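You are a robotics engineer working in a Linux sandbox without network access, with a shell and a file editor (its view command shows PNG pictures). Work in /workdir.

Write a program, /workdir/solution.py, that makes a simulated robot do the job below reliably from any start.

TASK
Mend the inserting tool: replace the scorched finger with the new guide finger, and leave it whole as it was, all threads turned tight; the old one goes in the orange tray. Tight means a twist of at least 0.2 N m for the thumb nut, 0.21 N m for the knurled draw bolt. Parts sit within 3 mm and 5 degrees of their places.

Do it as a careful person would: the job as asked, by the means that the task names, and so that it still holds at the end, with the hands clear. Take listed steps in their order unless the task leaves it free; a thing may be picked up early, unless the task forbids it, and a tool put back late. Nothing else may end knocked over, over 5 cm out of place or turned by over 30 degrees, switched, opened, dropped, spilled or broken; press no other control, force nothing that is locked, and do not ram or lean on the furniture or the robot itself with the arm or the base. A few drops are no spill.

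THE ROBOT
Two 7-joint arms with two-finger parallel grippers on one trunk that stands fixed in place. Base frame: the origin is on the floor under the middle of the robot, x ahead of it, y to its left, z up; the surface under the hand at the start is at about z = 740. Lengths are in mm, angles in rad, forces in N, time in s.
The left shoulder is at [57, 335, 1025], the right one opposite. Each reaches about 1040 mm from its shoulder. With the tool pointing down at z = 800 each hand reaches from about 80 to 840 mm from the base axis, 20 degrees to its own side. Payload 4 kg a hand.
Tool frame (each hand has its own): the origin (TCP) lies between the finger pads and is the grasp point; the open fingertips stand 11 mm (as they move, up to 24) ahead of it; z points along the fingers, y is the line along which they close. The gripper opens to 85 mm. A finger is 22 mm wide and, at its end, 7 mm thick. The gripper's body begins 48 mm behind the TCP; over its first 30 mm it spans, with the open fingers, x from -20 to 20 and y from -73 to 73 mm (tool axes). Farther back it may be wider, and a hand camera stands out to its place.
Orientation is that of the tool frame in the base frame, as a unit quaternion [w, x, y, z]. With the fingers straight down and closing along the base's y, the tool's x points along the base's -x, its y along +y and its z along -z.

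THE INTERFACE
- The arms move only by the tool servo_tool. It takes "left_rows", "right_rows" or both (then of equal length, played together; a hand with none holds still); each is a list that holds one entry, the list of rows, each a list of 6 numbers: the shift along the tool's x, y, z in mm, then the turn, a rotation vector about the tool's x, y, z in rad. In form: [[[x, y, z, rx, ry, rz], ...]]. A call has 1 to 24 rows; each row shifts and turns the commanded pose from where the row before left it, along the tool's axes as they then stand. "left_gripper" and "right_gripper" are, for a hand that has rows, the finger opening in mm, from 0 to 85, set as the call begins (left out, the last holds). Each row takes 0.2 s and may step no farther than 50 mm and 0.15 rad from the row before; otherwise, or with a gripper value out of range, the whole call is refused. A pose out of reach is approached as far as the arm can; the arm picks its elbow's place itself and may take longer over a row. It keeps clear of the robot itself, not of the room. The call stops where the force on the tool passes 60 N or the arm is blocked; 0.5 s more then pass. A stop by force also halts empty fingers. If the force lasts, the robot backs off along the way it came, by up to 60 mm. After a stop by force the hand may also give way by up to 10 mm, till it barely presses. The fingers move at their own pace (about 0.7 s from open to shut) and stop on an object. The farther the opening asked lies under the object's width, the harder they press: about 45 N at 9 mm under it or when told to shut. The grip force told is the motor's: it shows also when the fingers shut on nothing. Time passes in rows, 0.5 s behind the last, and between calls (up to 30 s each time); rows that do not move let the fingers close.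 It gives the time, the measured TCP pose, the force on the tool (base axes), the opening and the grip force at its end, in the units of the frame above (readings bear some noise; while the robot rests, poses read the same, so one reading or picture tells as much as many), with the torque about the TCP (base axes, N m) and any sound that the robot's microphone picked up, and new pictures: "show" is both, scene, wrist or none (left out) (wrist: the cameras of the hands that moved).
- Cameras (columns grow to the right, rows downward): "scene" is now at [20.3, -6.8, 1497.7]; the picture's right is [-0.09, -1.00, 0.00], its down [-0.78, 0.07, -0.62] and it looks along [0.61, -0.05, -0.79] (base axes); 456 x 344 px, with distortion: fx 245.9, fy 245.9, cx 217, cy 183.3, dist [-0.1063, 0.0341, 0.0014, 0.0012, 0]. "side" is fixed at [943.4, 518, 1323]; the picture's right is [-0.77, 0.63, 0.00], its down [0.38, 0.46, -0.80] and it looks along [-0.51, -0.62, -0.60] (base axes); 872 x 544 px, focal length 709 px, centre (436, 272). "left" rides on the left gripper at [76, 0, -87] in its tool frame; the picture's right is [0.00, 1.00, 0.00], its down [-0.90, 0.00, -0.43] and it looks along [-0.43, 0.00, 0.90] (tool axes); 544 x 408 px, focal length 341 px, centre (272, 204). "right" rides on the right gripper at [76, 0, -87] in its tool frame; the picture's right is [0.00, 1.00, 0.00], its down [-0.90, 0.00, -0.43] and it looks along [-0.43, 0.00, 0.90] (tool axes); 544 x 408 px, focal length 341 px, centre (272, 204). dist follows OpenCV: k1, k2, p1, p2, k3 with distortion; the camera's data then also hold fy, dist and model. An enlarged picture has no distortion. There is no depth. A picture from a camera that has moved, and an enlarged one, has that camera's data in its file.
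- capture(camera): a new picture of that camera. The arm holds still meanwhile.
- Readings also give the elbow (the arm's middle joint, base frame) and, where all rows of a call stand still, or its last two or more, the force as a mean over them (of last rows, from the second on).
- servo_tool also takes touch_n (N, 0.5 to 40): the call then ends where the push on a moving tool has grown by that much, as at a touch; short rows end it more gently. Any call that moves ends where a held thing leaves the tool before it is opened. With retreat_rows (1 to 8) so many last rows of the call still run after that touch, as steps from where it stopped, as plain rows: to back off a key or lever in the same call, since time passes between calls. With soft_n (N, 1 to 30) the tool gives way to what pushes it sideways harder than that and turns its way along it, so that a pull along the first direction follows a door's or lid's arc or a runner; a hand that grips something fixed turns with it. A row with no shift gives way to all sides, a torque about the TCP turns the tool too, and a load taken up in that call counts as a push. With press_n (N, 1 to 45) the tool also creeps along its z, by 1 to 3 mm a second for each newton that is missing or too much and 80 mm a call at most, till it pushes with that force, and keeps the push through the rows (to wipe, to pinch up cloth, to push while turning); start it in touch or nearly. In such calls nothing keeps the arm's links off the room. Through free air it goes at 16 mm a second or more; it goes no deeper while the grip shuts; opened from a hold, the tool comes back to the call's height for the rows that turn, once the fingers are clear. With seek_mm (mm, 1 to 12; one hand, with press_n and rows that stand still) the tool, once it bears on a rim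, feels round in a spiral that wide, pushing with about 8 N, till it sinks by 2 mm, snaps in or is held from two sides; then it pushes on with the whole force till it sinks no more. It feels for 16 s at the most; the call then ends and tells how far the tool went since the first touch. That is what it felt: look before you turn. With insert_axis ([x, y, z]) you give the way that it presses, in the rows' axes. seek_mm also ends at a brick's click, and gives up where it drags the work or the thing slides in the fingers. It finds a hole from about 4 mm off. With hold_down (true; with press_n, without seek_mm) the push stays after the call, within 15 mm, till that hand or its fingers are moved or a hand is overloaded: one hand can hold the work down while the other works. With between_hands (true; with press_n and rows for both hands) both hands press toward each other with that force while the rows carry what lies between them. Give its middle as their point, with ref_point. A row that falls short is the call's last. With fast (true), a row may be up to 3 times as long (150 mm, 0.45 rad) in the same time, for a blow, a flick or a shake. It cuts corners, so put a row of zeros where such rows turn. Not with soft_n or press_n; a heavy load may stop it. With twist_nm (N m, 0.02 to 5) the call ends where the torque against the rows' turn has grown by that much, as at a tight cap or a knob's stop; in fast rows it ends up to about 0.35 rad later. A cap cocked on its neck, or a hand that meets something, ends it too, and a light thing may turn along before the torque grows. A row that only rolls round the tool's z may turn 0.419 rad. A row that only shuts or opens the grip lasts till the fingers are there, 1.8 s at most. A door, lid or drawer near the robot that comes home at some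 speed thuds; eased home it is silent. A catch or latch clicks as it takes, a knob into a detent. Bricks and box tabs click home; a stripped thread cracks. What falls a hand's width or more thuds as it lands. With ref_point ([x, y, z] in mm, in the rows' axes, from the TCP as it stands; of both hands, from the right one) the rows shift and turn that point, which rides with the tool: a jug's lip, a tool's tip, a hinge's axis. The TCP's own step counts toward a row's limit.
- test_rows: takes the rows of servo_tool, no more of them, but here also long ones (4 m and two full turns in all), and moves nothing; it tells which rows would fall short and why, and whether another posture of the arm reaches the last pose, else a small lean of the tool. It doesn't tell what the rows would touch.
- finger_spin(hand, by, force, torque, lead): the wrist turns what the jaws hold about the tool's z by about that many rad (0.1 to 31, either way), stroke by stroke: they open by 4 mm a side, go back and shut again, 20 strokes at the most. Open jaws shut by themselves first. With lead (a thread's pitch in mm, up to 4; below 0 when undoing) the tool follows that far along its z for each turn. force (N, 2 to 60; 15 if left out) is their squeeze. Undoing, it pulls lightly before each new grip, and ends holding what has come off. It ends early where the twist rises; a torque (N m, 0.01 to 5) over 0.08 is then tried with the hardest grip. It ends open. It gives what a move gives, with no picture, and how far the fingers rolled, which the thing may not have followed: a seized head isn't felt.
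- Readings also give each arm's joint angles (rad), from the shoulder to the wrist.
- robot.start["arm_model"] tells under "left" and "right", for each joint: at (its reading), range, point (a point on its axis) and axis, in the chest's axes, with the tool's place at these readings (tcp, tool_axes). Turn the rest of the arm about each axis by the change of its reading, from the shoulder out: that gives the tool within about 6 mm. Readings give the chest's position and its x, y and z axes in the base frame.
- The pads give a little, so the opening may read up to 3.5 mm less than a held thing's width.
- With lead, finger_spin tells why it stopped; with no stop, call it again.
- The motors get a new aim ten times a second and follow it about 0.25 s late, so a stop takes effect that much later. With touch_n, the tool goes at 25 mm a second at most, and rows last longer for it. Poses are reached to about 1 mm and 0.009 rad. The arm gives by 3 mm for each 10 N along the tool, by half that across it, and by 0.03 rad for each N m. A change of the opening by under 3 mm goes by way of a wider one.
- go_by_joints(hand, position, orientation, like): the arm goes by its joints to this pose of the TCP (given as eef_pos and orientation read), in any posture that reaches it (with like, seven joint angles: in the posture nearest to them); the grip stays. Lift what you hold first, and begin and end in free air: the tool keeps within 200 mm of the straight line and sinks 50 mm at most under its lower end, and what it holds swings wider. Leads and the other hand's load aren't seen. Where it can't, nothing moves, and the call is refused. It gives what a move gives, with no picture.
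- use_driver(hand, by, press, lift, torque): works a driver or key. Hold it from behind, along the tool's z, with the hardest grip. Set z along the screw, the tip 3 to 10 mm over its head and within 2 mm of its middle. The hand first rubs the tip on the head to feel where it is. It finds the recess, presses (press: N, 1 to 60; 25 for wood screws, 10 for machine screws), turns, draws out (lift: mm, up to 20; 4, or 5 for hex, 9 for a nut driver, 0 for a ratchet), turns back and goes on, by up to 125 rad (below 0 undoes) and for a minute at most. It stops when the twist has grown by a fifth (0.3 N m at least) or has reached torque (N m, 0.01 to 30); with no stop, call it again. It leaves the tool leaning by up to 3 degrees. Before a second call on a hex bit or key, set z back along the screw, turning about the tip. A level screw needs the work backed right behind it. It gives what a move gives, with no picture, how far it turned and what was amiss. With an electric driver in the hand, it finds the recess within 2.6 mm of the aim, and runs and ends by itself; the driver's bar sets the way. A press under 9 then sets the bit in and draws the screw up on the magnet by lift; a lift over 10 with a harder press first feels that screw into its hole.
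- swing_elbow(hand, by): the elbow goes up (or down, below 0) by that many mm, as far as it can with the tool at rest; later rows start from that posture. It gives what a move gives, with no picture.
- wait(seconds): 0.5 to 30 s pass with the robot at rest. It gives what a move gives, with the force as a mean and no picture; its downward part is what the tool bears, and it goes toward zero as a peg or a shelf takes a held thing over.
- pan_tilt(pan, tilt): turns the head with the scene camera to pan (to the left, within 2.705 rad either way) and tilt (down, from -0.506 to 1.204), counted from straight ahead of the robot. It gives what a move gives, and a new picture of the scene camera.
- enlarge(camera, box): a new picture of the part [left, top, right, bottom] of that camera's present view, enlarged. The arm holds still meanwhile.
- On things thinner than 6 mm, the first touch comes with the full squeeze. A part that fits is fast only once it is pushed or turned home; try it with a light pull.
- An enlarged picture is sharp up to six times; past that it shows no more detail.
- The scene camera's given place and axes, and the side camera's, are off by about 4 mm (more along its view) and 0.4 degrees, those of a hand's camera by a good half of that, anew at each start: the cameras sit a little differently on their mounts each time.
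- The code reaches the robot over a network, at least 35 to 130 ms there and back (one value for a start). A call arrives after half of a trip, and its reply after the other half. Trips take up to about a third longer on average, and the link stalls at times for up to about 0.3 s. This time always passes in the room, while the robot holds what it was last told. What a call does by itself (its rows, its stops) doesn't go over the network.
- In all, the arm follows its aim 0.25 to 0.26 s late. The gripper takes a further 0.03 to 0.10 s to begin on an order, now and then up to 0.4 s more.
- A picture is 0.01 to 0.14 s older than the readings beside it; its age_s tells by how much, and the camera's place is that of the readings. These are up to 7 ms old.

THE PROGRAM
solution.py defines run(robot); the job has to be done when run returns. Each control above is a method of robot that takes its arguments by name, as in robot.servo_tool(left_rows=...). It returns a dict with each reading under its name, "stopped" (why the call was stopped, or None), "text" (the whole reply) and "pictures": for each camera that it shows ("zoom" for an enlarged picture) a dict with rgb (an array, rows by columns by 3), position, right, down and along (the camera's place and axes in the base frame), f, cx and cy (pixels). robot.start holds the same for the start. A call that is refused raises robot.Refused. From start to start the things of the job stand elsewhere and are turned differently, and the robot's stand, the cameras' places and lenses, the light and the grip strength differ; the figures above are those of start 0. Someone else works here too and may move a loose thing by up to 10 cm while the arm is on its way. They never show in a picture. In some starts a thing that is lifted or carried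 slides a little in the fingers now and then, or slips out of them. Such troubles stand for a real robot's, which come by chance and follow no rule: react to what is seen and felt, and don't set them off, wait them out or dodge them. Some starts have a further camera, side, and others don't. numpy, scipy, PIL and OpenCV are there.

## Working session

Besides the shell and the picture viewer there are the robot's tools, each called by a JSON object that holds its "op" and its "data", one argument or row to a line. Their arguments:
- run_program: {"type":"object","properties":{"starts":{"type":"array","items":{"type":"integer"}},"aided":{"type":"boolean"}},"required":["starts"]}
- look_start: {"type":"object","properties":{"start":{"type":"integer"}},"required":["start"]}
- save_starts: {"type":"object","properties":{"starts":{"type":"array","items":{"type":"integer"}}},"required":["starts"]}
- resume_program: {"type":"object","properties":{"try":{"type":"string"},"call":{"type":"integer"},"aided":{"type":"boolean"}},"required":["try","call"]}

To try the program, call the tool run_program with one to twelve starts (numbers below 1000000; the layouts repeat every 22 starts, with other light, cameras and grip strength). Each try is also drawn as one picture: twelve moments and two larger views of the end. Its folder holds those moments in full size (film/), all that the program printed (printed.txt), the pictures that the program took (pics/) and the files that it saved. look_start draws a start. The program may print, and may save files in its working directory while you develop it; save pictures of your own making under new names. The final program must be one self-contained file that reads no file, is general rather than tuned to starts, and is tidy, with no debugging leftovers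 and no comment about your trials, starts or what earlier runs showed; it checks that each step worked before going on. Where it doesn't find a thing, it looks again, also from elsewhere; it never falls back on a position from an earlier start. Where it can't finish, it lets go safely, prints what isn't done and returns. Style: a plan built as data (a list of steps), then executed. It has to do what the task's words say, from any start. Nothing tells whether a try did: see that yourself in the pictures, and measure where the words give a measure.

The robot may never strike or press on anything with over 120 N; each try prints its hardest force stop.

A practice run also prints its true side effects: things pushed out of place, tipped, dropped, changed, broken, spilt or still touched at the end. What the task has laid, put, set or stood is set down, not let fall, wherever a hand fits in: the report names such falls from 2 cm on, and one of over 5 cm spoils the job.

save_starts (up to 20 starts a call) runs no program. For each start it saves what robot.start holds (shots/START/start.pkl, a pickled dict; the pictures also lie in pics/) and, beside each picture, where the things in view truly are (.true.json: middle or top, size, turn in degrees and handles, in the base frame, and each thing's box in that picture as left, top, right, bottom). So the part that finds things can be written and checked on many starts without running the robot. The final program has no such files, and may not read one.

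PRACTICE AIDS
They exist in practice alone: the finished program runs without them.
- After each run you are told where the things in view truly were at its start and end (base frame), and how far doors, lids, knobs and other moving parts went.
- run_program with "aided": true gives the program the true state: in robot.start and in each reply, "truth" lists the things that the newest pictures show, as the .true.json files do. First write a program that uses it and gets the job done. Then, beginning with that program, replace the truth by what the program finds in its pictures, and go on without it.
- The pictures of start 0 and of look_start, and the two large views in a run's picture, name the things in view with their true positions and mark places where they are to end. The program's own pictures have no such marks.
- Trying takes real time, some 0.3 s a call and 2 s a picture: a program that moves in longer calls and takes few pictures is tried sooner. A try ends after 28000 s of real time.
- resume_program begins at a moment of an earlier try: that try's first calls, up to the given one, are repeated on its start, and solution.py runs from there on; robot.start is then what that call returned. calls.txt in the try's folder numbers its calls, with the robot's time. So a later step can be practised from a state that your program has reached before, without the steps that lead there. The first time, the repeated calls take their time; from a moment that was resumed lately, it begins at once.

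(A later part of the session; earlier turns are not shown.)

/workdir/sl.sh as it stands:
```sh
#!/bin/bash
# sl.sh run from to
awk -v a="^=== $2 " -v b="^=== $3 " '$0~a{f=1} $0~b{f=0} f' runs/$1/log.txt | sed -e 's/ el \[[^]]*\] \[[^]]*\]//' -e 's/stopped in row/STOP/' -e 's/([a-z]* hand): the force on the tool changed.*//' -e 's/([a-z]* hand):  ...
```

{"op": "run_program", "data": {
  "starts": [44,45,47,48,50,52,53,57,59,61,64,65],
  "aided": true
}}

```text
start 44: the program ran to its end; ended at 1033 s after 502 calls; force stops 0; side effects: none; picture: runs/032_start44/film.png
truly, at the start (base frame, mm): guide finger middle [605.0, 80.0, 797.0], turned -90.0 degrees; guide finger middle [622.0, 90.0, 797.0], turned -30.0 degrees; guide finger middle [622.0, 110.0, 797.0], turned 30.0 degrees; guide finger middle [605.0, 120.0, 797.0], turned 90.0 degrees; guide finger middle [665.0, -110.0, 783.0], turned -90.0 degrees; guide finger middle [588.0, 90.0, 797.0], turned -150.0 degrees; clamp ring middle [605.0, 100.0, 784.0], turned -90.0 degrees; bronze stripper middle [605.0, 100.0, 814.0], turned -90.0 degrees; guide cap middle [605.0, 100.0, 839.0], turned -90.0 degrees; thumb nut middle [605.0, 162.0, 798.0], turned -90.0 degrees; thumb nut middle [605.0, 38.0, 799.0], turned -90.0 degrees; knurled draw bolt middle [605.0, 100.0, 818.0], turned -90.0 degrees; scorched finger middle [588.0, 110.0, 797.0], turned 150.0 degrees; orange tray top [564.0, -111.0, 744.0], turned -5.0 degrees; orange tray middle [564.0, -111.0, 755.0], turned -5.0 degrees; inserting tool leaflet middle [814.0, 69.0, 873.0], turned -83.0 degrees
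truly, at the end (base frame, mm): clamp ring middle [605.0, 100.0, 784.0], turned -90.0 degrees; bronze stripper middle [605.0, 100.0, 814.0], turned -91.0 degrees; guide cap middle [605.0, 100.0, 839.0], turned -90.0 degrees; thumb nut middle [605.0, 162.0, 798.0], turned 158.0 degrees; thumb nut middle [605.0, 38.0, 798.0], turned -41.0 degrees; knurled draw bolt middle [605.0, 100.0, 818.0], turned 3.0 degrees; scorched finger middle [561.0, -116.0, 747.0], turned 157.0 degrees; orange tray top [564.0, -111.0, 744.0], turned -5.0 degrees
done 1032.8 502 {'draw bolt': 28, 'first nut': 41, 'second nut': 41}

start 45: the program ran to its end; ended at 1020 s after 499 calls; force stops 0; side effects: none; picture: runs/032_start45/film.png
truly, at the start (base frame, mm): guide finger middle [555.0, 30.0, 797.0], turned -90.0 degrees; guide finger middle [572.0, 40.0, 797.0], turned -30.0 degrees; guide finger middle [555.0, 70.0, 797.0], turned 90.0 degrees; guide finger middle [615.0, -160.0, 783.0], turned -90.0 degrees; guide finger middle [538.0, 40.0, 797.0], turned -150.0 degrees; clamp ring middle [555.0, 50.0, 784.0], turned -90.0 degrees; bronze stripper middle [555.0, 50.0, 814.0], turned -90.0 degrees; guide cap middle [555.0, 50.0, 839.0], turned -90.0 degrees; thumb nut middle [555.0, 112.0, 798.0], turned -90.0 degrees; thumb nut middle [555.0, -12.0, 799.0], turned -90.0 degrees; knurled draw bolt middle [555.0, 50.0, 818.0], turned -90.0 degrees; scorched finger middle [538.0, 60.0, 797.0], turned 150.0 degrees; orange tray top [500.0, -93.0, 744.0], turned -10.0 degrees; orange tray middle [500.0, -93.0, 755.0], turned -10.0 degrees; inserting tool leaflet middle [776.0, 26.0, 873.0], turned -78.0 degrees
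truly, at the end (base frame, mm): clamp ring middle [555.0, 50.0, 784.0], turned -90.0 degrees; guide cap middle [555.0, 51.0, 839.0], turned -90.0 degrees; thumb nut middle [555.0, 112.0, 798.0], turned 150.0 degrees; thumb nut middle [555.0, -12.0, 798.0], turned 54.0 degrees; knurled draw bolt middle [555.0, 50.0, 818.0], turned 9.0 degrees; scorched finger middle [495.0, -97.0, 747.0], turned 135.0 degrees; orange tray top [500.0, -93.0, 744.0], turned -10.0 degrees; cross screwdriver middle [420.0, 740.0, 755.0], turned 86.0 degrees
done 1020.3 499 {'draw bolt': 28, 'first nut': 41, 'second nut': 41}

start 47: the program ran to its end; ended at 1052 s after 541 calls; force stops 0; side effects: none; picture: runs/032_start47/film.png
truly, at the start (base frame, mm): guide finger middle [455.0, 670.0, 797.0], turned 90.0 degrees; guide finger middle [515.0, 440.0, 783.0], turned -90.0 degrees; guide finger middle [438.0, 640.0, 797.0], turned -150.0 degrees; clamp ring middle [455.0, 650.0, 784.0], turned -90.0 degrees; bronze stripper middle [455.0, 650.0, 814.0], turned -90.0 degrees; guide cap middle [455.0, 650.0, 839.0], turned -90.0 degrees; thumb nut middle [455.0, 712.0, 798.0], turned -90.0 degrees; thumb nut middle [455.0, 588.0, 799.0], turned -90.0 degrees; knurled draw bolt middle [455.0, 650.0, 818.0], turned -90.0 degrees; scorched finger middle [438.0, 660.0, 797.0], turned 150.0 degrees; orange tray top [385.0, 330.0, 744.0], turned -90.0 degrees; inserting tool leaflet middle [656.0, 640.0, 873.0], turned -89.0 degrees; orange tray middle [385.0, 330.0, 755.0], turned -90.0 degrees
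truly, at the end (base frame, mm): guide finger middle [455.0, 671.0, 797.0], turned 90.0 degrees; guide finger middle [437.0, 661.0, 797.0], turned 150.0 degrees; guide finger middle [437.0, 640.0, 797.0], turned -150.0 degrees; clamp ring middle [454.0, 650.0, 784.0], turned -90.0 degrees; bronze stripper middle [455.0, 650.0, 814.0], turned -90.0 degrees; guide cap middle [455.0, 651.0, 839.0], turned -90.0 degrees; thumb nut middle [455.0, 712.0, 798.0], turned 152.0 degrees; thumb nut middle [455.0, 588.0, 798.0], turned 63.0 degrees; knurled draw bolt middle [455.0, 650.0, 818.0], turned 12.0 degrees; scorched finger middle [385.0, 328.0, 747.0], turned -24.0 degrees; orange tray top [385.0, 330.0, 744.0], turned -90.0 degrees; orange tray middle [385.0, 330.0, 755.0], turned -90.0 degrees
done 1051.8 541 {'draw bolt': 28, 'first nut': 41, 'second nut': 41}

start 48: the program ran to its end; ended at 1105 s after 522 calls; force stops 0; side effects: none; picture: runs/032_start48/film.png
truly, at the start (base frame, mm): guide finger middle [696.0, 53.0, 797.0], turned -135.0 degrees; guide finger middle [716.0, 48.0, 797.0], turned -75.0 degrees; guide finger middle [605.0, -124.0, 783.0], turned -135.0 degrees; guide finger middle [691.0, 72.0, 797.0], turned 165.0 degrees; clamp ring middle [711.0, 67.0, 784.0], turned -135.0 degrees; bronze stripper middle [711.0, 67.0, 814.0], turned -135.0 degrees; guide cap middle [711.0, 67.0, 839.0], turned -135.0 degrees; thumb nut middle [755.0, 111.0, 798.0], turned -135.0 degrees; thumb nut middle [667.0, 23.0, 799.0], turned -135.0 degrees; knurled draw bolt middle [711.0, 67.0, 818.0], turned -135.0 degrees; scorched finger middle [705.0, 86.0, 797.0], turned 105.0 degrees; orange tray top [435.0, -110.0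, 744.0], turned -135.0 degrees; orange tray middle [435.0, -110.0, 755.0], turned -135.0 degrees
truly, at the end (base frame, mm): guide finger middle [696.0, 53.0, 797.0], turned -135.0 degrees; guide finger middle [716.0, 48.0, 797.0], turned -75.0 degrees; guide finger middle [706.0, 87.0, 797.0], turned 105.0 degrees; guide finger middle [691.0, 73.0, 797.0], turned 165.0 degrees; clamp ring middle [710.0, 67.0, 784.0], turned -135.0 degrees; bronze stripper middle [711.0, 67.0, 814.0], turned -135.0 degrees; guide cap middle [711.0, 67.0, 839.0], turned -135.0 degrees; thumb nut middle [755.0, 111.0, 798.0], turned 160.0 degrees; thumb nut middle [667.0, 23.0, 798.0], turned 0.0 degrees; knurled draw bolt middle [711.0, 67.0, 818.0], turned -34.0 degrees; scorched finger middle [434.0, -113.0, 747.0], turned -22.0 degrees; orange tray top [435.0, -110.0, 744.0], turned -135.0 degrees
the fingers did not close on the guide cap; trying again
done 1104.6 522 {'draw bolt': 28, 'first nut': 41, 'second nut': 41}

start 50: the program ran to its end; ended at 1078 s after 531 calls; force stops 0; side effects: none; picture: runs/032_start50/film.png
truly, at the start (base frame, mm): guide finger middle [505.0, 80.0, 797.0], turned -90.0 degrees; guide finger middle [522.0, 90.0, 797.0], turned -30.0 degrees; guide finger middle [522.0, 110.0, 797.0], turned 30.0 degrees; guide finger middle [505.0, 120.0, 797.0], turned 90.0 degrees; guide finger middle [565.0, -110.0, 783.0], turned -90.0 degrees; guide finger middle [488.0, 90.0, 797.0], turned -150.0 degrees; clamp ring middle [505.0, 100.0, 784.0], turned -90.0 degrees; bronze stripper middle [505.0, 100.0, 814.0], turned -90.0 degrees; guide cap middle [505.0, 100.0, 839.0], turned -90.0 degrees; thumb nut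 middle [505.0, 162.0, 798.0], turned -90.0 degrees; thumb nut middle [505.0, 38.0, 799.0], turned -90.0 degrees; knurled draw bolt middle [505.0, 100.0, 818.0], turned -90.0 degrees; scorched finger middle [488.0, 110.0, 797.0], turned 150.0 degrees; orange tray top [476.0, -119.0, 744.0], turned -175.0 degrees; orange tray middle [476.0, -119.0, 755.0], turned -175.0 degrees; inserting tool leaflet middle [741.0, -18.0, 873.0], turned -74.0 degrees
truly, at the end (base frame, mm): guide finger middle [487.0, 110.0, 797.0], turned 150.0 degrees; guide finger middle [487.0, 90.0, 797.0], turned -150.0 degrees; clamp ring middle [505.0, 100.0, 784.0], turned -90.0 degrees; bronze stripper middle [505.0, 100.0, 814.0], turned -90.0 degrees; guide cap middle [505.0, 100.0, 839.0], turned -90.0 degrees; thumb nut middle [505.0, 162.0, 798.0], turned 125.0 degrees; thumb nut middle [505.0, 38.0, 798.0], turned -25.0 degrees; knurled draw bolt middle [505.0, 100.0, 818.0], turned -5.0 degrees; scorched finger middle [475.0, -122.0, 747.0], turned 157.0 degrees; orange tray top [476.0, -119.0, 744.0], turned -175.0 degrees; cross screwdriver middle [370.0, 790.0, 755.0], turned 86.0 degrees
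the clamp ring slipped out of the hand; trying again
MOVED inserting tool leaflet [741.0, -18.0, 873.0] [751.0, -25.0, 873.0] by call 290
done 1077.7 531 {'draw bolt': 28, 'first nut': 41, 'second nut': 41}

start 52: the program ran to its end; ended at 692 s after 337 calls; force stops 0; side effects: none; picture: runs/032_start52/film.png
truly, at the start (base frame, mm): guide finger middle [605.0, -20.0, 797.0], turned -90.0 degrees; guide finger middle [622.0, -10.0, 797.0], turned -30.0 degrees; guide finger middle [622.0, 10.0, 797.0], turned 30.0 degrees; guide finger middle [605.0, 20.0, 797.0], turned 90.0 degrees; guide finger middle [665.0, -210.0, 783.0], turned -90.0 degrees; guide finger middle [588.0, -10.0, 797.0], turned -150.0 degrees; clamp ring middle [605.0, 0.0, 784.0], turned -90.0 degrees; bronze stripper middle [605.0, 0.0, 814.0], turned -90.0 degrees; guide cap middle [605.0, 0.0, 839.0], turned -90.0 degrees; thumb nut middle [605.0, 62.0, 798.0], turned -90.0 degrees; thumb nut middle [605.0, -62.0, 799.0], turned -90.0 degrees; knurled draw bolt middle [605.0, 0.0, 818.0], turned -90.0 degrees; scorched finger middle [588.0, 10.0, 797.0], turned 150.0 degrees; orange tray top [578.0, -187.0, 744.0], turned 83.0 degrees; orange tray middle [578.0, -187.0, 755.0], turned 83.0 degrees
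truly, at the end (base frame, mm): guide finger middle [622.0, -10.0, 797.0], turned -30.0 degrees; guide finger middle [622.0, 10.0, 797.0], turned 30.0 degrees; guide finger middle [588.0, 10.0, 797.0], turned 150.0 degrees; guide finger middle [588.0, -10.0, 797.0], turned -150.0 degrees; clamp ring middle [605.0, 0.0, 784.0], turned -90.0 degrees; bronze stripper middle [465.0, 73.0, 776.0], turned -45.0 degrees; guide cap middle [446.0, -25.0, 750.0], turned -90.0 degrees; thumb nut middle [559.0, 203.0, 748.0], turned -134.0 degrees; thumb nut middle [706.0, -108.0, 748.0], turned 82.0 degrees; knurled draw bolt middle [504.0, 191.0, 749.0], turned -142.0 degrees; scorched finger middle [576.0, -193.0, 747.0], turned 157.0 degrees; orange tray top [578.0, -187.0, 744.0], turned 83.0 degrees; orange tray middle [578.0, -187.0, 755.0], turned 83.0 degrees; inserting tool leaflet middle [846.0, -93.0, 873.0], turned -104.0 degrees
the second nut slipped out of the hand; trying again
the fingers did not close on the second nut; trying again
the fingers did not close on the second nut; trying again
the fingers did not close on the second nut; trying again
the fingers did not close on the second nut; trying again
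FAILED step 15 fit ['second nut'] call 337: Trouble the second nut could not be moved

start 53: the program ran to its end; ended at 1181 s after 591 calls; force stops 0; side effects: none; picture: runs/032_start53/film.png
truly, at the start (base frame, mm): guide finger middle [696.0, 53.0, 797.0], turned -135.0 degrees; guide finger middle [716.0, 48.0, 797.0], turned -75.0 degrees; guide finger middle [725.0, 81.0, 797.0], turned 45.0 degrees; guide finger middle [605.0, -124.0, 783.0], turned -135.0 degrees; guide finger middle [691.0, 72.0, 797.0], turned 165.0 degrees; clamp ring middle [711.0, 67.0, 784.0], turned -135.0 degrees; bronze stripper middle [711.0, 67.0, 814.0], turned -135.0 degrees; guide cap middle [711.0, 67.0, 839.0], turned -135.0 degrees; thumb nut middle [755.0, 111.0, 798.0], turned -135.0 degrees; thumb nut middle [667.0, 23.0, 799.0], turned -135.0 degrees; knurled draw bolt middle [711.0, 67.0, 818.0], turned -135.0 degrees; scorched finger middle [705.0, 86.0, 797.0], turned 105.0 degrees; orange tray top [435.0, -110.0, 744.0], turned -135.0 degrees; orange tray middle [435.0, -110.0, 755.0], turned -135.0 degrees
truly, at the end (base frame, mm): guide finger middle [697.0, 53.0, 797.0], turned -135.0 degrees; guide finger middle [716.0, 48.0, 797.0], turned -75.0 degrees; guide finger middle [725.0, 81.0, 797.0], turned 45.0 degrees; guide finger middle [705.0, 87.0, 797.0], turned 105.0 degrees; guide finger middle [691.0, 72.0, 797.0], turned 165.0 degrees; clamp ring middle [710.0, 67.0, 784.0], turned -135.0 degrees; bronze stripper middle [711.0, 67.0, 814.0], turned -132.0 degrees; guide cap middle [711.0, 68.0, 839.0], turned -135.0 degrees; thumb nut middle [755.0, 111.0, 798.0], turned 134.0 degrees; thumb nut middle [667.0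, 23.0, 798.0], turned 9.0 degrees; knurled draw bolt middle [711.0, 67.0, 818.0], turned -44.0 degrees; scorched finger middle [433.0, -111.0, 747.0], turned -23.0 degrees; orange tray top [435.0, -110.0, 744.0], turned -135.0 degrees
the draw bolt does not go in; gripping it anew
done 1180.9 591 {'draw bolt': 28, 'first nut': 41, 'second nut': 41}

start 57: the program ran to its end; ended at 1093 s after 550 calls; force stops 0; side effects: none; picture: runs/032_start57/film.png
truly, at the start (base frame, mm): guide finger middle [522.0, 610.0, 797.0], turned 30.0 degrees; guide finger middle [505.0, 620.0, 797.0], turned 90.0 degrees; guide finger middle [565.0, 390.0, 783.0], turned -90.0 degrees; guide finger middle [488.0, 590.0, 797.0], turned -150.0 degrees; clamp ring middle [505.0, 600.0, 784.0], turned -90.0 degrees; bronze stripper middle [505.0, 600.0, 814.0], turned -90.0 degrees; guide cap middle [505.0, 600.0, 839.0], turned -90.0 degrees; thumb nut middle [505.0, 662.0, 798.0], turned -90.0 degrees; thumb nut middle [505.0, 538.0, 799.0], turned -90.0 degrees; knurled draw bolt middle [505.0, 600.0, 818.0], turned -90.0 degrees; scorched finger middle [488.0, 610.0, 797.0], turned 150.0 degrees; orange tray top [463.0, 387.0, 744.0], turned -52.0 degrees; orange tray middle [463.0, 387.0, 755.0], turned -52.0 degrees; inserting tool leaflet middle [757.0, 518.0, 873.0], turned -91.0 degrees
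truly, at the end (base frame, mm): guide finger middle [523.0, 610.0, 797.0], turned 30.0 degrees; guide finger middle [505.0, 621.0, 797.0], turned 90.0 degrees; guide finger middle [487.0, 611.0, 797.0], turned 150.0 degrees; guide finger middle [487.0, 590.0, 797.0], turned -150.0 degrees; clamp ring middle [504.0, 600.0, 784.0], turned -90.0 degrees; bronze stripper middle [505.0, 600.0, 814.0], turned -89.0 degrees; guide cap middle [505.0, 601.0, 839.0], turned -90.0 degrees; thumb nut middle [505.0, 662.0, 798.0], turned 155.0 degrees; thumb nut middle [505.0, 538.0, 798.0], turned 47.0 degrees; knurled draw bolt middle [505.0, 600.0, 818.0], turned 34.0 degrees; scorched finger middle [464.0, 385.0, 747.0], turned 0.0 degrees; orange tray top [463.0, 387.0, 744.0], turned -52.0 degrees; orange tray middle [463.0, 387.0, 755.0], turned -52.0 degrees
the fingers did not close on the second nut; trying again
done 1092.9 550 {'draw bolt': 28, 'first nut': 41, 'second nut': 41}

start 59: the program ran to its end; ended at 1313 s after 849 calls; force stops 0; side effects: none; picture: runs/032_start59/film.png
truly, at the start (base frame, mm): guide finger middle [455.0, 130.0, 797.0], turned -90.0 degrees; guide finger middle [472.0, 140.0, 797.0], turned -30.0 degrees; guide finger middle [472.0, 160.0, 797.0], turned 30.0 degrees; guide finger middle [455.0, 170.0, 797.0], turned 90.0 degrees; guide finger middle [515.0, -60.0, 783.0], turned -90.0 degrees; guide finger middle [438.0, 140.0, 797.0], turned -150.0 degrees; clamp ring middle [455.0, 150.0, 784.0], turned -90.0 degrees; bronze stripper middle [455.0, 150.0, 814.0], turned -90.0 degrees; guide cap middle [455.0, 150.0, 839.0], turned -90.0 degrees; thumb nut middle [455.0, 212.0, 798.0], turned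 -90.0 degrees; thumb nut middle [455.0, 88.0, 799.0], turned -90.0 degrees; knurled draw bolt middle [455.0, 150.0, 818.0], turned -90.0 degrees; scorched finger middle [438.0, 160.0, 797.0], turned 150.0 degrees; orange tray top [385.0, -170.0, 744.0], turned -90.0 degrees; orange tray middle [385.0, -170.0, 755.0], turned -90.0 degrees; inserting tool leaflet middle [663.0, 137.0, 873.0], turned -94.0 degrees
truly, at the end (base frame, mm): guide finger middle [456.0, 128.0, 797.0], turned -90.0 degrees; guide finger middle [473.0, 140.0, 797.0], turned -30.0 degrees; guide finger middle [472.0, 160.0, 797.0], turned 30.0 degrees; guide finger middle [455.0, 171.0, 797.0], turned 90.0 degrees; guide finger middle [437.0, 160.0, 797.0], turned 150.0 degrees; guide finger middle [435.0, 140.0, 797.0], turned -150.0 degrees; clamp ring middle [454.0, 150.0, 784.0], turned -90.0 degrees; bronze stripper middle [445.0, 133.0, 810.0], turned -53.0 degrees; guide cap middle [486.0, 335.0, 750.0], turned -94.0 degrees; thumb nut middle [455.0, 212.0, 798.0], turned 21.0 degrees; thumb nut middle [455.0, 88.0, 798.0], turned -49.0 degrees; knurled draw bolt middle [405.0, -24.0, 749.0], turned 147.0 degrees; scorched finger middle [384.0, -172.0, 747.0], turned 158.0 degrees; orange tray top [385.0, -170.0, 744.0], turned -90.0 degrees; inserting tool leaflet middle [663.0, 137.0, 873.0], turned -94.0 degrees; through screw middle [415.0, 707.0, 784.0], turned -90.0 degrees
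the clamp ring slipped out of the hand; trying again
the clamp ring slipped out of the hand; trying again
the guide cap does not go in; gripping it anew
the guide cap does not go in; gripping it anew
the guide cap does not go in; gripping it anew
the guide cap does not go in; gripping it anew
the guide cap does not go in; gripping it anew
FAILED step 20 fit ['guide cap'] call 849: Trouble the guide cap could not be moved

start 61: the program ran to its end; ended at 134 s after 60 calls; force stops 0; side effects: it bolt is still touched; picture: runs/032_start61/film.png
truly, at the start (base frame, mm): guide finger middle [455.0, 130.0, 797.0], turned -90.0 degrees; guide finger middle [472.0, 140.0, 797.0], turned -30.0 degrees; guide finger middle [472.0, 160.0, 797.0], turned 30.0 degrees; guide finger middle [455.0, 170.0, 797.0], turned 90.0 degrees; guide finger middle [515.0, -60.0, 783.0], turned -90.0 degrees; guide finger middle [438.0, 140.0, 797.0], turned -150.0 degrees; clamp ring middle [455.0, 150.0, 784.0], turned -90.0 degrees; bronze stripper middle [455.0, 150.0, 814.0], turned -90.0 degrees; guide cap middle [455.0, 150.0, 839.0], turned -90.0 degrees; thumb nut middle [455.0, 212.0, 798.0], turned -90.0 degrees; thumb nut middle [455.0, 88.0, 799.0], turned -90.0 degrees; knurled draw bolt middle [455.0, 150.0, 818.0], turned -90.0 degrees; scorched finger middle [438.0, 160.0, 797.0], turned 150.0 degrees; orange tray top [400.0, -23.0, 744.0], turned -168.0 degrees; orange tray middle [400.0, -23.0, 755.0], turned -168.0 degrees; inserting tool leaflet middle [719.0, 210.0, 873.0], turned -103.0 degrees
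truly, at the end (base frame, mm): guide finger middle [455.0, 130.0, 797.0], turned -90.0 degrees; guide finger middle [472.0, 140.0, 797.0], turned -30.0 degrees; guide finger middle [515.0, -60.0, 783.0], turned -90.0 degrees; guide finger middle [438.0, 140.0, 797.0], turned -150.0 degrees; clamp ring middle [455.0, 150.0, 784.0], turned -90.0 degrees; bronze stripper middle [455.0, 150.0, 814.0], turned -88.0 degrees; guide cap middle [455.0, 150.0, 839.0], turned -91.0 degrees; thumb nut middle [455.0, 212.0, 798.0], turned -90.0 degrees; thumb nut middle [455.0, 88.0, 799.0], turned -90.0 degrees; knurled draw bolt middle [455.0, 150.0, 822.0], turned 53.0 degrees; scorched finger middle [437.0, 160.0, 797.0], turned 150.0 degrees; orange tray top [400.0, -23.0, 744.0], turned -168.0 degrees; orange tray middle [400.0, -23.0, 755.0], turned -168.0 degrees; inserting tool leaflet middle [719.0, 210.0, 873.0], turned -103.0 degrees
FAILED step 3 set_aside ['draw bolt'] call 60: Trouble the draw bolt does not come free

start 64: the program ran to its end; ended at 1119 s after 528 calls; force stops 0; side effects: none; picture: runs/032_start64/film.png
truly, at the start (base frame, mm): guide finger middle [705.0, 80.0, 797.0], turned -90.0 degrees; guide finger middle [722.0, 90.0, 797.0], turned -30.0 degrees; guide finger middle [765.0, -110.0, 783.0], turned -90.0 degrees; guide finger middle [688.0, 90.0, 797.0], turned -150.0 degrees; clamp ring middle [705.0, 100.0, 784.0], turned -90.0 degrees; bronze stripper middle [705.0, 100.0, 814.0], turned -90.0 degrees; guide cap middle [705.0, 100.0, 839.0], turned -90.0 degrees; thumb nut middle [705.0, 162.0, 798.0], turned -90.0 degrees; thumb nut middle [705.0, 38.0, 799.0], turned -90.0 degrees; knurled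 draw bolt middle [705.0, 100.0, 818.0], turned -90.0 degrees; scorched finger middle [688.0, 110.0, 797.0], turned 150.0 degrees; orange tray top [770.0, -207.0, 747.0], turned 82.0 degrees
truly, at the end (base frame, mm): guide finger middle [705.0, 80.0, 797.0], turned -90.0 degrees; guide finger middle [723.0, 90.0, 797.0], turned -30.0 degrees; guide finger middle [687.0, 110.0, 797.0], turned -30.0 degrees; guide finger middle [687.0, 90.0, 797.0], turned -150.0 degrees; clamp ring middle [705.0, 100.0, 784.0], turned -90.0 degrees; bronze stripper middle [705.0, 100.0, 814.0], turned -90.0 degrees; guide cap middle [705.0, 100.0, 839.0], turned -90.0 degrees; thumb nut middle [705.0, 162.0, 798.0], turned 140.0 degrees; thumb nut middle [705.0, 38.0, 798.0], turned 46.0 degrees; knurled draw bolt middle [705.0, 100.0, 818.0], turned 3.0 degrees; scorched finger middle [779.0, -213.0, 750.0], turned -110.0 degrees; orange tray top [770.0, -207.0, 747.0], turned 82.0 degrees
done 1119.2 528 {'draw bolt': 28, 'first nut': 41, 'second nut': 41}

start 65: the program ran to its end; ended at 1054 s after 519 calls; force stops 0; side effects: none; picture: runs/032_start65/film.png
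truly, at the start (base frame, mm): guide finger middle [640.0, -422.0, 797.0], turned -120.0 degrees; guide finger middle [660.0, -422.0, 797.0], turned -60.0 degrees; guide finger middle [670.0, -405.0, 797.0], turned 0.0 degrees; guide finger middle [440.0, -465.0, 783.0], turned 180.0 degrees; guide finger middle [640.0, -388.0, 797.0], turned 120.0 degrees; clamp ring middle [650.0, -405.0, 784.0], turned 180.0 degrees; bronze stripper middle [650.0, -405.0, 814.0], turned -180.0 degrees; guide cap middle [650.0, -405.0, 839.0], turned 180.0 degrees; thumb nut middle [712.0, -405.0, 798.0], turned 180.0 degrees; thumb nut middle [588.0, -405.0, 799.0], turned -180.0 degrees; knurled draw bolt middle [650.0, -405.0, 818.0], turned 180.0 degrees; scorched finger middle [660.0, -388.0, 797.0], turned 60.0 degrees; orange tray top [460.0, -356.0, 744.0], turned -17.0 degrees; orange tray middle [460.0, -356.0, 755.0], turned -17.0 degrees; inserting tool leaflet middle [710.0, -649.0, 873.0], turned -175.0 degrees
truly, at the end (base frame, mm): guide finger middle [660.0, -422.0, 797.0], turned -60.0 degrees; guide finger middle [670.0, -405.0, 797.0], turned 0.0 degrees; clamp ring middle [650.0, -404.0, 784.0], turned 180.0 degrees; bronze stripper middle [650.0, -405.0, 814.0], turned -178.0 degrees; guide cap middle [650.0, -405.0, 839.0], turned -180.0 degrees; thumb nut middle [712.0, -405.0, 798.0], turned 51.0 degrees; knurled draw bolt middle [650.0, -405.0, 818.0], turned -66.0 degrees; scorched finger middle [457.0, -352.0, 748.0], turned -67.0 degrees; orange tray top [460.0, -356.0, 744.0], turned -17.0 degrees
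done 1053.8 519 {'draw bolt': 28, 'first nut': 41, 'second nut': 41}
```

```bash
cd /workdir; ./sl.sh 032_start52 15 16 190 | grep -v "^> fit" | head -48
```

```text
=== 15 fit ['second nut'] call 291 t=634.5
> choose second nut cost 0.3 left gripyaw 270 tilt 0 off [ 0.   0.  30.1] to [606.1  61.7 794.4] yaw -40 tilt 0 posture [140.2   1.    0.2] [117.    1.1   1.6] 0.2s
  #292 [636.5] l rows=5 gripp=85.0: [619.8 173.  864.4] lean [0.1 0.1] y-80 F [0.1 0.6 0.1] T -0.03 op 84.8 0 j7 0.9
  #293 capture left None
> located second nut [625.3 154.  738.4] TRUE-belief [-1.3  0.   1.1] at [624.0, 154.0, 748.0] yaw 76.0 (belief 45) tilt 0
> choose second nut cost 0.3 left gripyaw 270 tilt 0 off [ 0.   0.  30.1] to [606.1  61.7 794.4] yaw -40 tilt 0 posture [140.7   1.    0.2] [117.    1.1   1.6] 0.2s
  #294 capture side None
> take second nut table TRUE-belief [-1.3  0.   1.1] at [624.0, 154.0, 748.0] yaw 76.0 (belief 45) tilt 0
  #295 [638.8] l rows=6 gripp=33.0: [624.3 154.2 804.7] lean [-0.3 -0. ] y-45 F [ 0.1  0.3 -0.8] T 0.02 op 33.6 0 j7 0.3
  #296 [639.8] l rows=2: [624.7 155.1 804.5] lean [-0.3 -0. ] y-45 F [-1.3  0.5  0.4] T 0.0 op 33.6 0 j7 0.3
  #297 [640.8] l rows=2: [623.6 155.4 804.5] lean [-0.2  0.1] y-45 F [-0.7 -0.2  0.6] T -0.03 op 33.6 0 j7 0.3
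  #298 [643.0] l rows=8 touch=5: [623.4 156.2 768.5] lean [-0.3 -0. ] y-45 F [0.  0.4 0.4] T 0.0 op 33.6 0 j7 0.3
  #299 [644.0] l rows=2: [624.  156.2 769.3] lean [-0.2  0.1] y-45 F [0.8 0.7 0. ] T 0.0 op 33.6 0 j7 0.3
  #300 [645.1] l rows=2: [623.8 154.7 768.8] lean [ 0.3 -0.1] y-45 F [0.8 0.6 0.1] T 0.03 op 33.6 0 j7 0.3
  #301 [646.3] l rows=1 gripp=0.0: [623.8 154.7 769. ] lean [ 0.3 -0.1] y-45 F [ 0.1 -0.1  0.1] T 0.02 op 25.9 48 j7 0.3
  #302 [647.7] l rows=4 touch=8: [624.3 154.7 784.5] lean [ 0.3 -0.1] y-45 F [0.  0.  0.7] T 0.01 op 25.9 49 j7 0.3
> taken second nut TRUE-belief [-0.5  0.4  1.6] at [625.0, 154.0, 764.0] yaw 76.0 (belief 45) tilt 0
  #303 [649.1] l rows=2: [623.5 154.9 814.8] lean [ 0.1 -0. ] y-45 F [-0.4 -1.  -1. ] T 0.01 op 25.9 49 j7 0.3
  #304 [653.9] l rows=19: [604.9  63.1 838.8] lean [0. 0.] y92 F [ 0.9  0.7 -0.5] T -0.03 op 0.2 39 j7 -1.9 STOP 19 (left hand): the held thing left the tool; the commanded pose is now the m
!! the second nut slipped out of the hand; trying again
  #305 capture side None
> recover second nut lost TRUE-belief [-47.2 141.5 -68.7] at [559.0, 203.0, 748.0] yaw -134.0 (belief -178) tilt 180
  #306 [655.2] l rows=1 gripp=33.0: [605.   63.1 838.8] lean [0. 0.] y92 F [ 0.1 -0.1  0.1] T -0.01 op 32.9 0 j7 -1.9
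  #307 [656.5] l rows=3: [604.2  63.3 874.6] lean [0.1 0.1] y92 F [-0.2 -0.4  0.5] T 0.01 op 32.9 0 j7 -1.9
> choose second nut cost 0.0 left gripyaw 180 tilt 0 off [ 0.   0.  30.1] to [606.1  61.7 794.4] yaw 50 tilt 0 posture [117.2   1.1   0.9] [117.    1.1   1.6] 0.1s
> choose second nut cost 0.0 left gripyaw 180 tilt 0 off [ 0.   0.  30.1] to [606.1  61.7 794.4] yaw 50 tilt 0 posture [117.2   1.1   0.9] [117.    1.1   1.6] 0.1s
  #308 capture side None
> take second nut tool TRUE-belief [-47.1 141.3 -54.9] at [559.0, 203.0, 748.0] yaw -134.0 (belief 90) tilt 180
  #309 [662.3] l rows=24 gripp=33.0: [605.   63.4 860.1] lean [ 0.2 -0.1] y-90 F [-0.9  0.5 -0.1] T 0.04 op 32.9 0 j7 0.9
  #310 [663.1] l rows=1 gripp=33.0: [605.   63.1 860.1] lean [ 0.3 -0.2] y-90 F [-0.3  0.1 -0.2] T 0.0 op 32.9 0 j7 0.9
  #311 [665.3] l rows=8 touch=5: [605.1  63.3 824.1] lean [-0.2  0.1] y-90 F [ 0.  -0.3 -0.5] T 0.02 op 32.9 0 j7 0.9
  #312 [666.5] l rows=1 gripp=0.0: [605.2  63.2 824.5] lean [-0.2  0.1] y-90 F [0.1 0.  0.1] T 0.02 op 0.0 40 j7 0.9
  #313 [667.8] l rows=1 gripp=33.0: [605.2  63.2 824.5] lean [-0.2  0.1] y-90 F [ 0.1 -0.1  0.2] T -0.01 op 32.6 0 j7 0.9
  #314 [669.0] l rows=3: [603.9  63.1 859.2] lean [-0.2  0.1] y-90 F [ 0.   0.5 -0.8] T -0.01 op 32.6 0 j7 0.9
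!! the fingers did not close on the second nut; trying again
  #315 capture side None
> recover second nut tool TRUE-belief [-47.1 141.3 -54.9] at [559.0, 203.0, 748.0] yaw -134.0 (belief 90) tilt 180
> choose second nut cost 0.0 left gripyaw 180 tilt 0 off [ 0.   0.  30.1] to [606.1  61.7 794.4] yaw 50 tilt 0 posture [117.2   1.1   0.9] [117.    1.1   1.6] 0.1s
> choose second nut cost 0.0 left gripyaw 180 tilt 0 off [ 0.   0.  30.1] to [606.1  61.7 794.4] yaw 50 tilt 0 posture [117.2   1.1   0.9] [117.    1.1   1.6] 0.1s
  #316 capture side None
> take second nut tool TRUE-belief [-47.1 141.3 -54.9] at [559.0, 203.0, 748.0] yaw -134.0 (belief 90) tilt 180
  #317 [670.4] l rows=2 gripp=33.0: [604.1  63.  859.5] lean [-0.2  0.1] y-90 F [0.4 0.2 0.8] T 0.02 op 32.6 0 j7 0.9
  #318 [671.5] l rows=2: [605.2  63.  859.6] lean [ 0.3 -0.2] y-90 F [0.1 1.2 0.2] T -0.01 op 32.6 0 j7 0.9
  #319 [673.5] l rows=7 touch=5: [605.3  62.9 825. ] lean [0.2 0. ] y-90 F [-0.2 -0.8  0.6] T 0.0 op 32.6 0 j7 0.9
  #320 [674.7] l rows=1 gripp=0.0: [605.3  62.8 825.1] lean [0.3 0. ] y-90 F [-0.1  0.3 -0.1] T 0.04 op 0.2 39 j7 0.9
  #321 [675.9] l rows=1 gripp=33.0: [605.3  62.8 825. ] lean [0.3 0. ] y-90 F [ 0.1 -0.2  0. ] T 0.03 op 33.0 0 j7 0.9
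  #322 [677.1] l rows=3: [604.7  63.2 860.2] lean [ 0.3 -0.2] y-90 F [-0.6  0.4  0.7] T -0.02 op 33.0 0 j7 0.9
!! the fingers did not close on the second nut; trying again
```

```bash
cd /workdir && ./sl.sh 032_start59 19 20 190 | grep -v "^> fit"; echo; ./sl.sh 032_start61 2 4 190 | tail -32 | head -22
```

```text
=== 19 fit ['stripper'] call 456 t=880.4
> choose stripper cost 1.9 left gripyaw 210 tilt 11 off [-3.1 -1.8 83.7] to [454.3 150.8 777.5] yaw 90 tilt 0 posture [256.7   0.9  -0.8] [229.8   1.1   0.2] 0.8s
  #457 [884.4] l rows=13 gripp=85.0: [348.8  43.3 914.9] lean [ 0.2 -0.3] y-100 F [ 0.4 -0.3 -0.2] T -0.03 op 85.3 0 j7 1.4
  #458 capture left None
> located stripper [346.2  33.2 739.5] TRUE-belief [ 0.8 -1.2  1. ] at [347.0, 32.0, 776.0] yaw -45.0 (belief 135) tilt 0
> choose stripper cost 1.9 left gripyaw 210 tilt 11 off [-3.1 -1.8 83.7] to [454.3 150.8 777.5] yaw 90 tilt 0 posture [257.1   0.9  -0.8] [229.8   1.1   0.2] 0.4s
  #459 capture side None
> take stripper table TRUE-belief [ 0.8 -1.2  1. ] at [347.0, 32.0, 776.0] yaw -45.0 (belief 135) tilt 0
  #460 [888.2] l rows=13 gripp=26.0: [348.5  33.  857.9] lean [-10.5   2.9] y-15 F [-0.7 -0.5  0.6] T 0.0 op 26.3 0 j7 0.2
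  #461 [889.2] l rows=2: [349.7  32.9 858.4] lean [-10.5   2.9] y-15 F [-0.6  0.1 -0.1] T 0.0 op 26.3 0 j7 0.2
  #462 [890.1] l rows=2: [350.7  31.8 858.2] lean [-10.5   2.9] y-15 F [-0.1  1.  -0.2] T -0.02 op 26.3 0 j7 0.2
  #463 [892.3] l rows=8 touch=5: [349.7  31.5 823.2] lean [-10.5   2.9] y-15 F [-0.1 -0.2 -0.7] T -0.03 op 26.3 0 j7 0.2
  #464 [893.2] l rows=2: [349.7  31.3 823.7] lean [-10.6   2.8] y-15 F [ 0.3 -0.4  0.4] T -0.05 op 26.3 0 j7 0.2
  #465 [894.2] l rows=2: [349.8  31.4 822.5] lean [-10.5   2.9] y-15 F [0.6 0.1 0.7] T 0.03 op 26.3 0 j7 0.2
  #466 [895.4] l rows=1 gripp=0.0: [349.9  31.8 822.6] lean [-10.6   2.8] y-15 F [ 0.   0.2 -0. ] T 0.0 op 15.5 44 j7 0.2
  #467 [896.7] l rows=4 touch=8: [348.5  33.  838.5] lean [-10.5   2.9] y-15 F [ 0.  -0.1 -2.1] T -0.02 op 15.5 45 j7 0.2
> taken stripper TRUE-belief [ 0.3 -0.1  1.1] at [345.0, 34.0, 792.0] yaw -45.0 (belief 135) tilt 0
  #468 [898.2] l rows=4: [349.2  32.3 930.7] lean [-10.5   2.8] y-15 F [-0.5  0.5 -1.5] T 0.0 op 15.5 45 j7 0.1
  #469 [900.5] l rows=8: [454.6 149.2 929.3] lean [-5.7  9.5] y-60 F [-0.3 -0.5 -1.8] T -0.01 op 15.5 45 j7 1.0
  #470 [901.5] l rows=2: [457.  148.8 928.5] lean [-5.7  9.5] y-60 F [ 0.8  0.8 -1.7] T 0.04 op 15.5 45 j7 1.0
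  #471 [902.5] l rows=2: [457.  146.3 928.2] lean [-5.7  9.5] y-60 F [-0.8 -0.5 -1.5] T 0.02 op 15.5 45 j7 1.0
> lower TRUE-belief [ 0.2 -0.7  0.4] at [455.0, 149.0, 881.0] yaw -90.0 (belief 90) tilt 0
  #472 [906.0] l rows=15 touch=4: [456.8 146.5 865. ] lean [-5.7  9.5] y-60 F [-0.5  0.3 -2. ] T 0.0 op 15.5 45 j7 1.0
  #473 [907.5] l rows=7 touch=4: [457.7 146.2 860.9] lean [-5.7  9.5] y-60 F [ 0.3 -0.1 -0.4] T -0.02 op 15.5 45 j7 1.0 STOP 5 
> height 0.3
  #474 [908.5] l rows=1 gripp=26.0: [457.7 146.2 861. ] lean [-5.7  9.5] y-60 F [-0.1  0.   0. ] T 0.0 op 26.0 0 j7 1.0
  #475 [909.6] l rows=3: [457.  147.2 895.3] lean [-5.6  9.4] y-60 F [-0.8 -0.5 -0.1] T 0.05 op 26.0 0 j7 1.0
> released stripper TRUE-belief [ 0.7 -0.8  1. ] at [455.0, 150.0, 814.0] yaw -91.0 (belief 90) tilt 0

=== 3 set_aside ['draw bolt'] call 52 t=123.8
> choose draw bolt cost 5.0 left gripyaw 330 tilt 55 off [ 12.8  -7.4 100.3] to [564.4 261.  742.6] yaw -13 tilt 82 posture [204.1   1.3  -0.8] [202.4   0.9   2. ] 0.2s
  #53 capture side None
> take draw bolt tool TRUE-belief [ 1.   0.6 -0.6] at [455.0, 150.0, 822.0] yaw 54.0 (belief 90) tilt 0
  #54 [126.6] l rows=9 gripp=42.0: [460.6 162.  910.1] lean [-23.5 -40.8] y60 F [-0.1 -0.1  0.2] T 0.04 op 42.0 0 j7 -0.3
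  #55 [127.6] l rows=2: [461.9 161.8 909.1] lean [-23.5 -40.8] y60 F [-0.4  0.3 -0.6] T 0.04 op 42.0 0 j7 -0.3
  #56 [129.7] l rows=7 touch=5: [461.5 161.3 875.2] lean [-23.5 -40.8] y60 F [-0.9  0.2  0.3] T 0.0 op 42.0 0 j7 -0.3
  #57 [130.7] l rows=2: [461.2 162.4 875.1] lean [-23.6 -40.7] y60 F [-0.5  0.2  0.2] T 0.0 op 42.0 0 j7 -0.3
  #58 [131.7] l rows=1 gripp=0.0: [461.8 161.9 875.2] lean [-23.5 -40.8] y59 F [ 1.6 -0.8  0.3] T 0.02 op 27.5 48 j7 -0.3
  #59 [132.8] l rows=18 touch=8: [461.8 161.9 875.2] lean [-23.5 -40.8] y60 F [ 0.3 -0.4  0.5] T 0.01 op 27.5 47 j7 -0.3 STOP 3 
  #60 [134.1] l rows=18 touch=14: [461.7 161.7 875. ] lean [-23.5 -40.9] y59 F [ 0.8 -0.6 -1.8] T 0.04 op 27.5 48 j7 -0.3 STOP 3 
Traceback (most recent call last):
  File "solution.py", line 1534, in run
    try:getattr(w,skill)(*names)
        ~~~~~~~~~~~~~~~~^^^^^^^^
  File "solution.py", line 1345, in set_aside
    self.persist(thing, attempt)
    ~~~~~~~~~~~~^^^^^^^^^^^^^^^^
  File "solution.py", line 1187, in persist
    if attempt():
       ~~~~~~~^^
  File "solution.py", line 1340, in attempt
```

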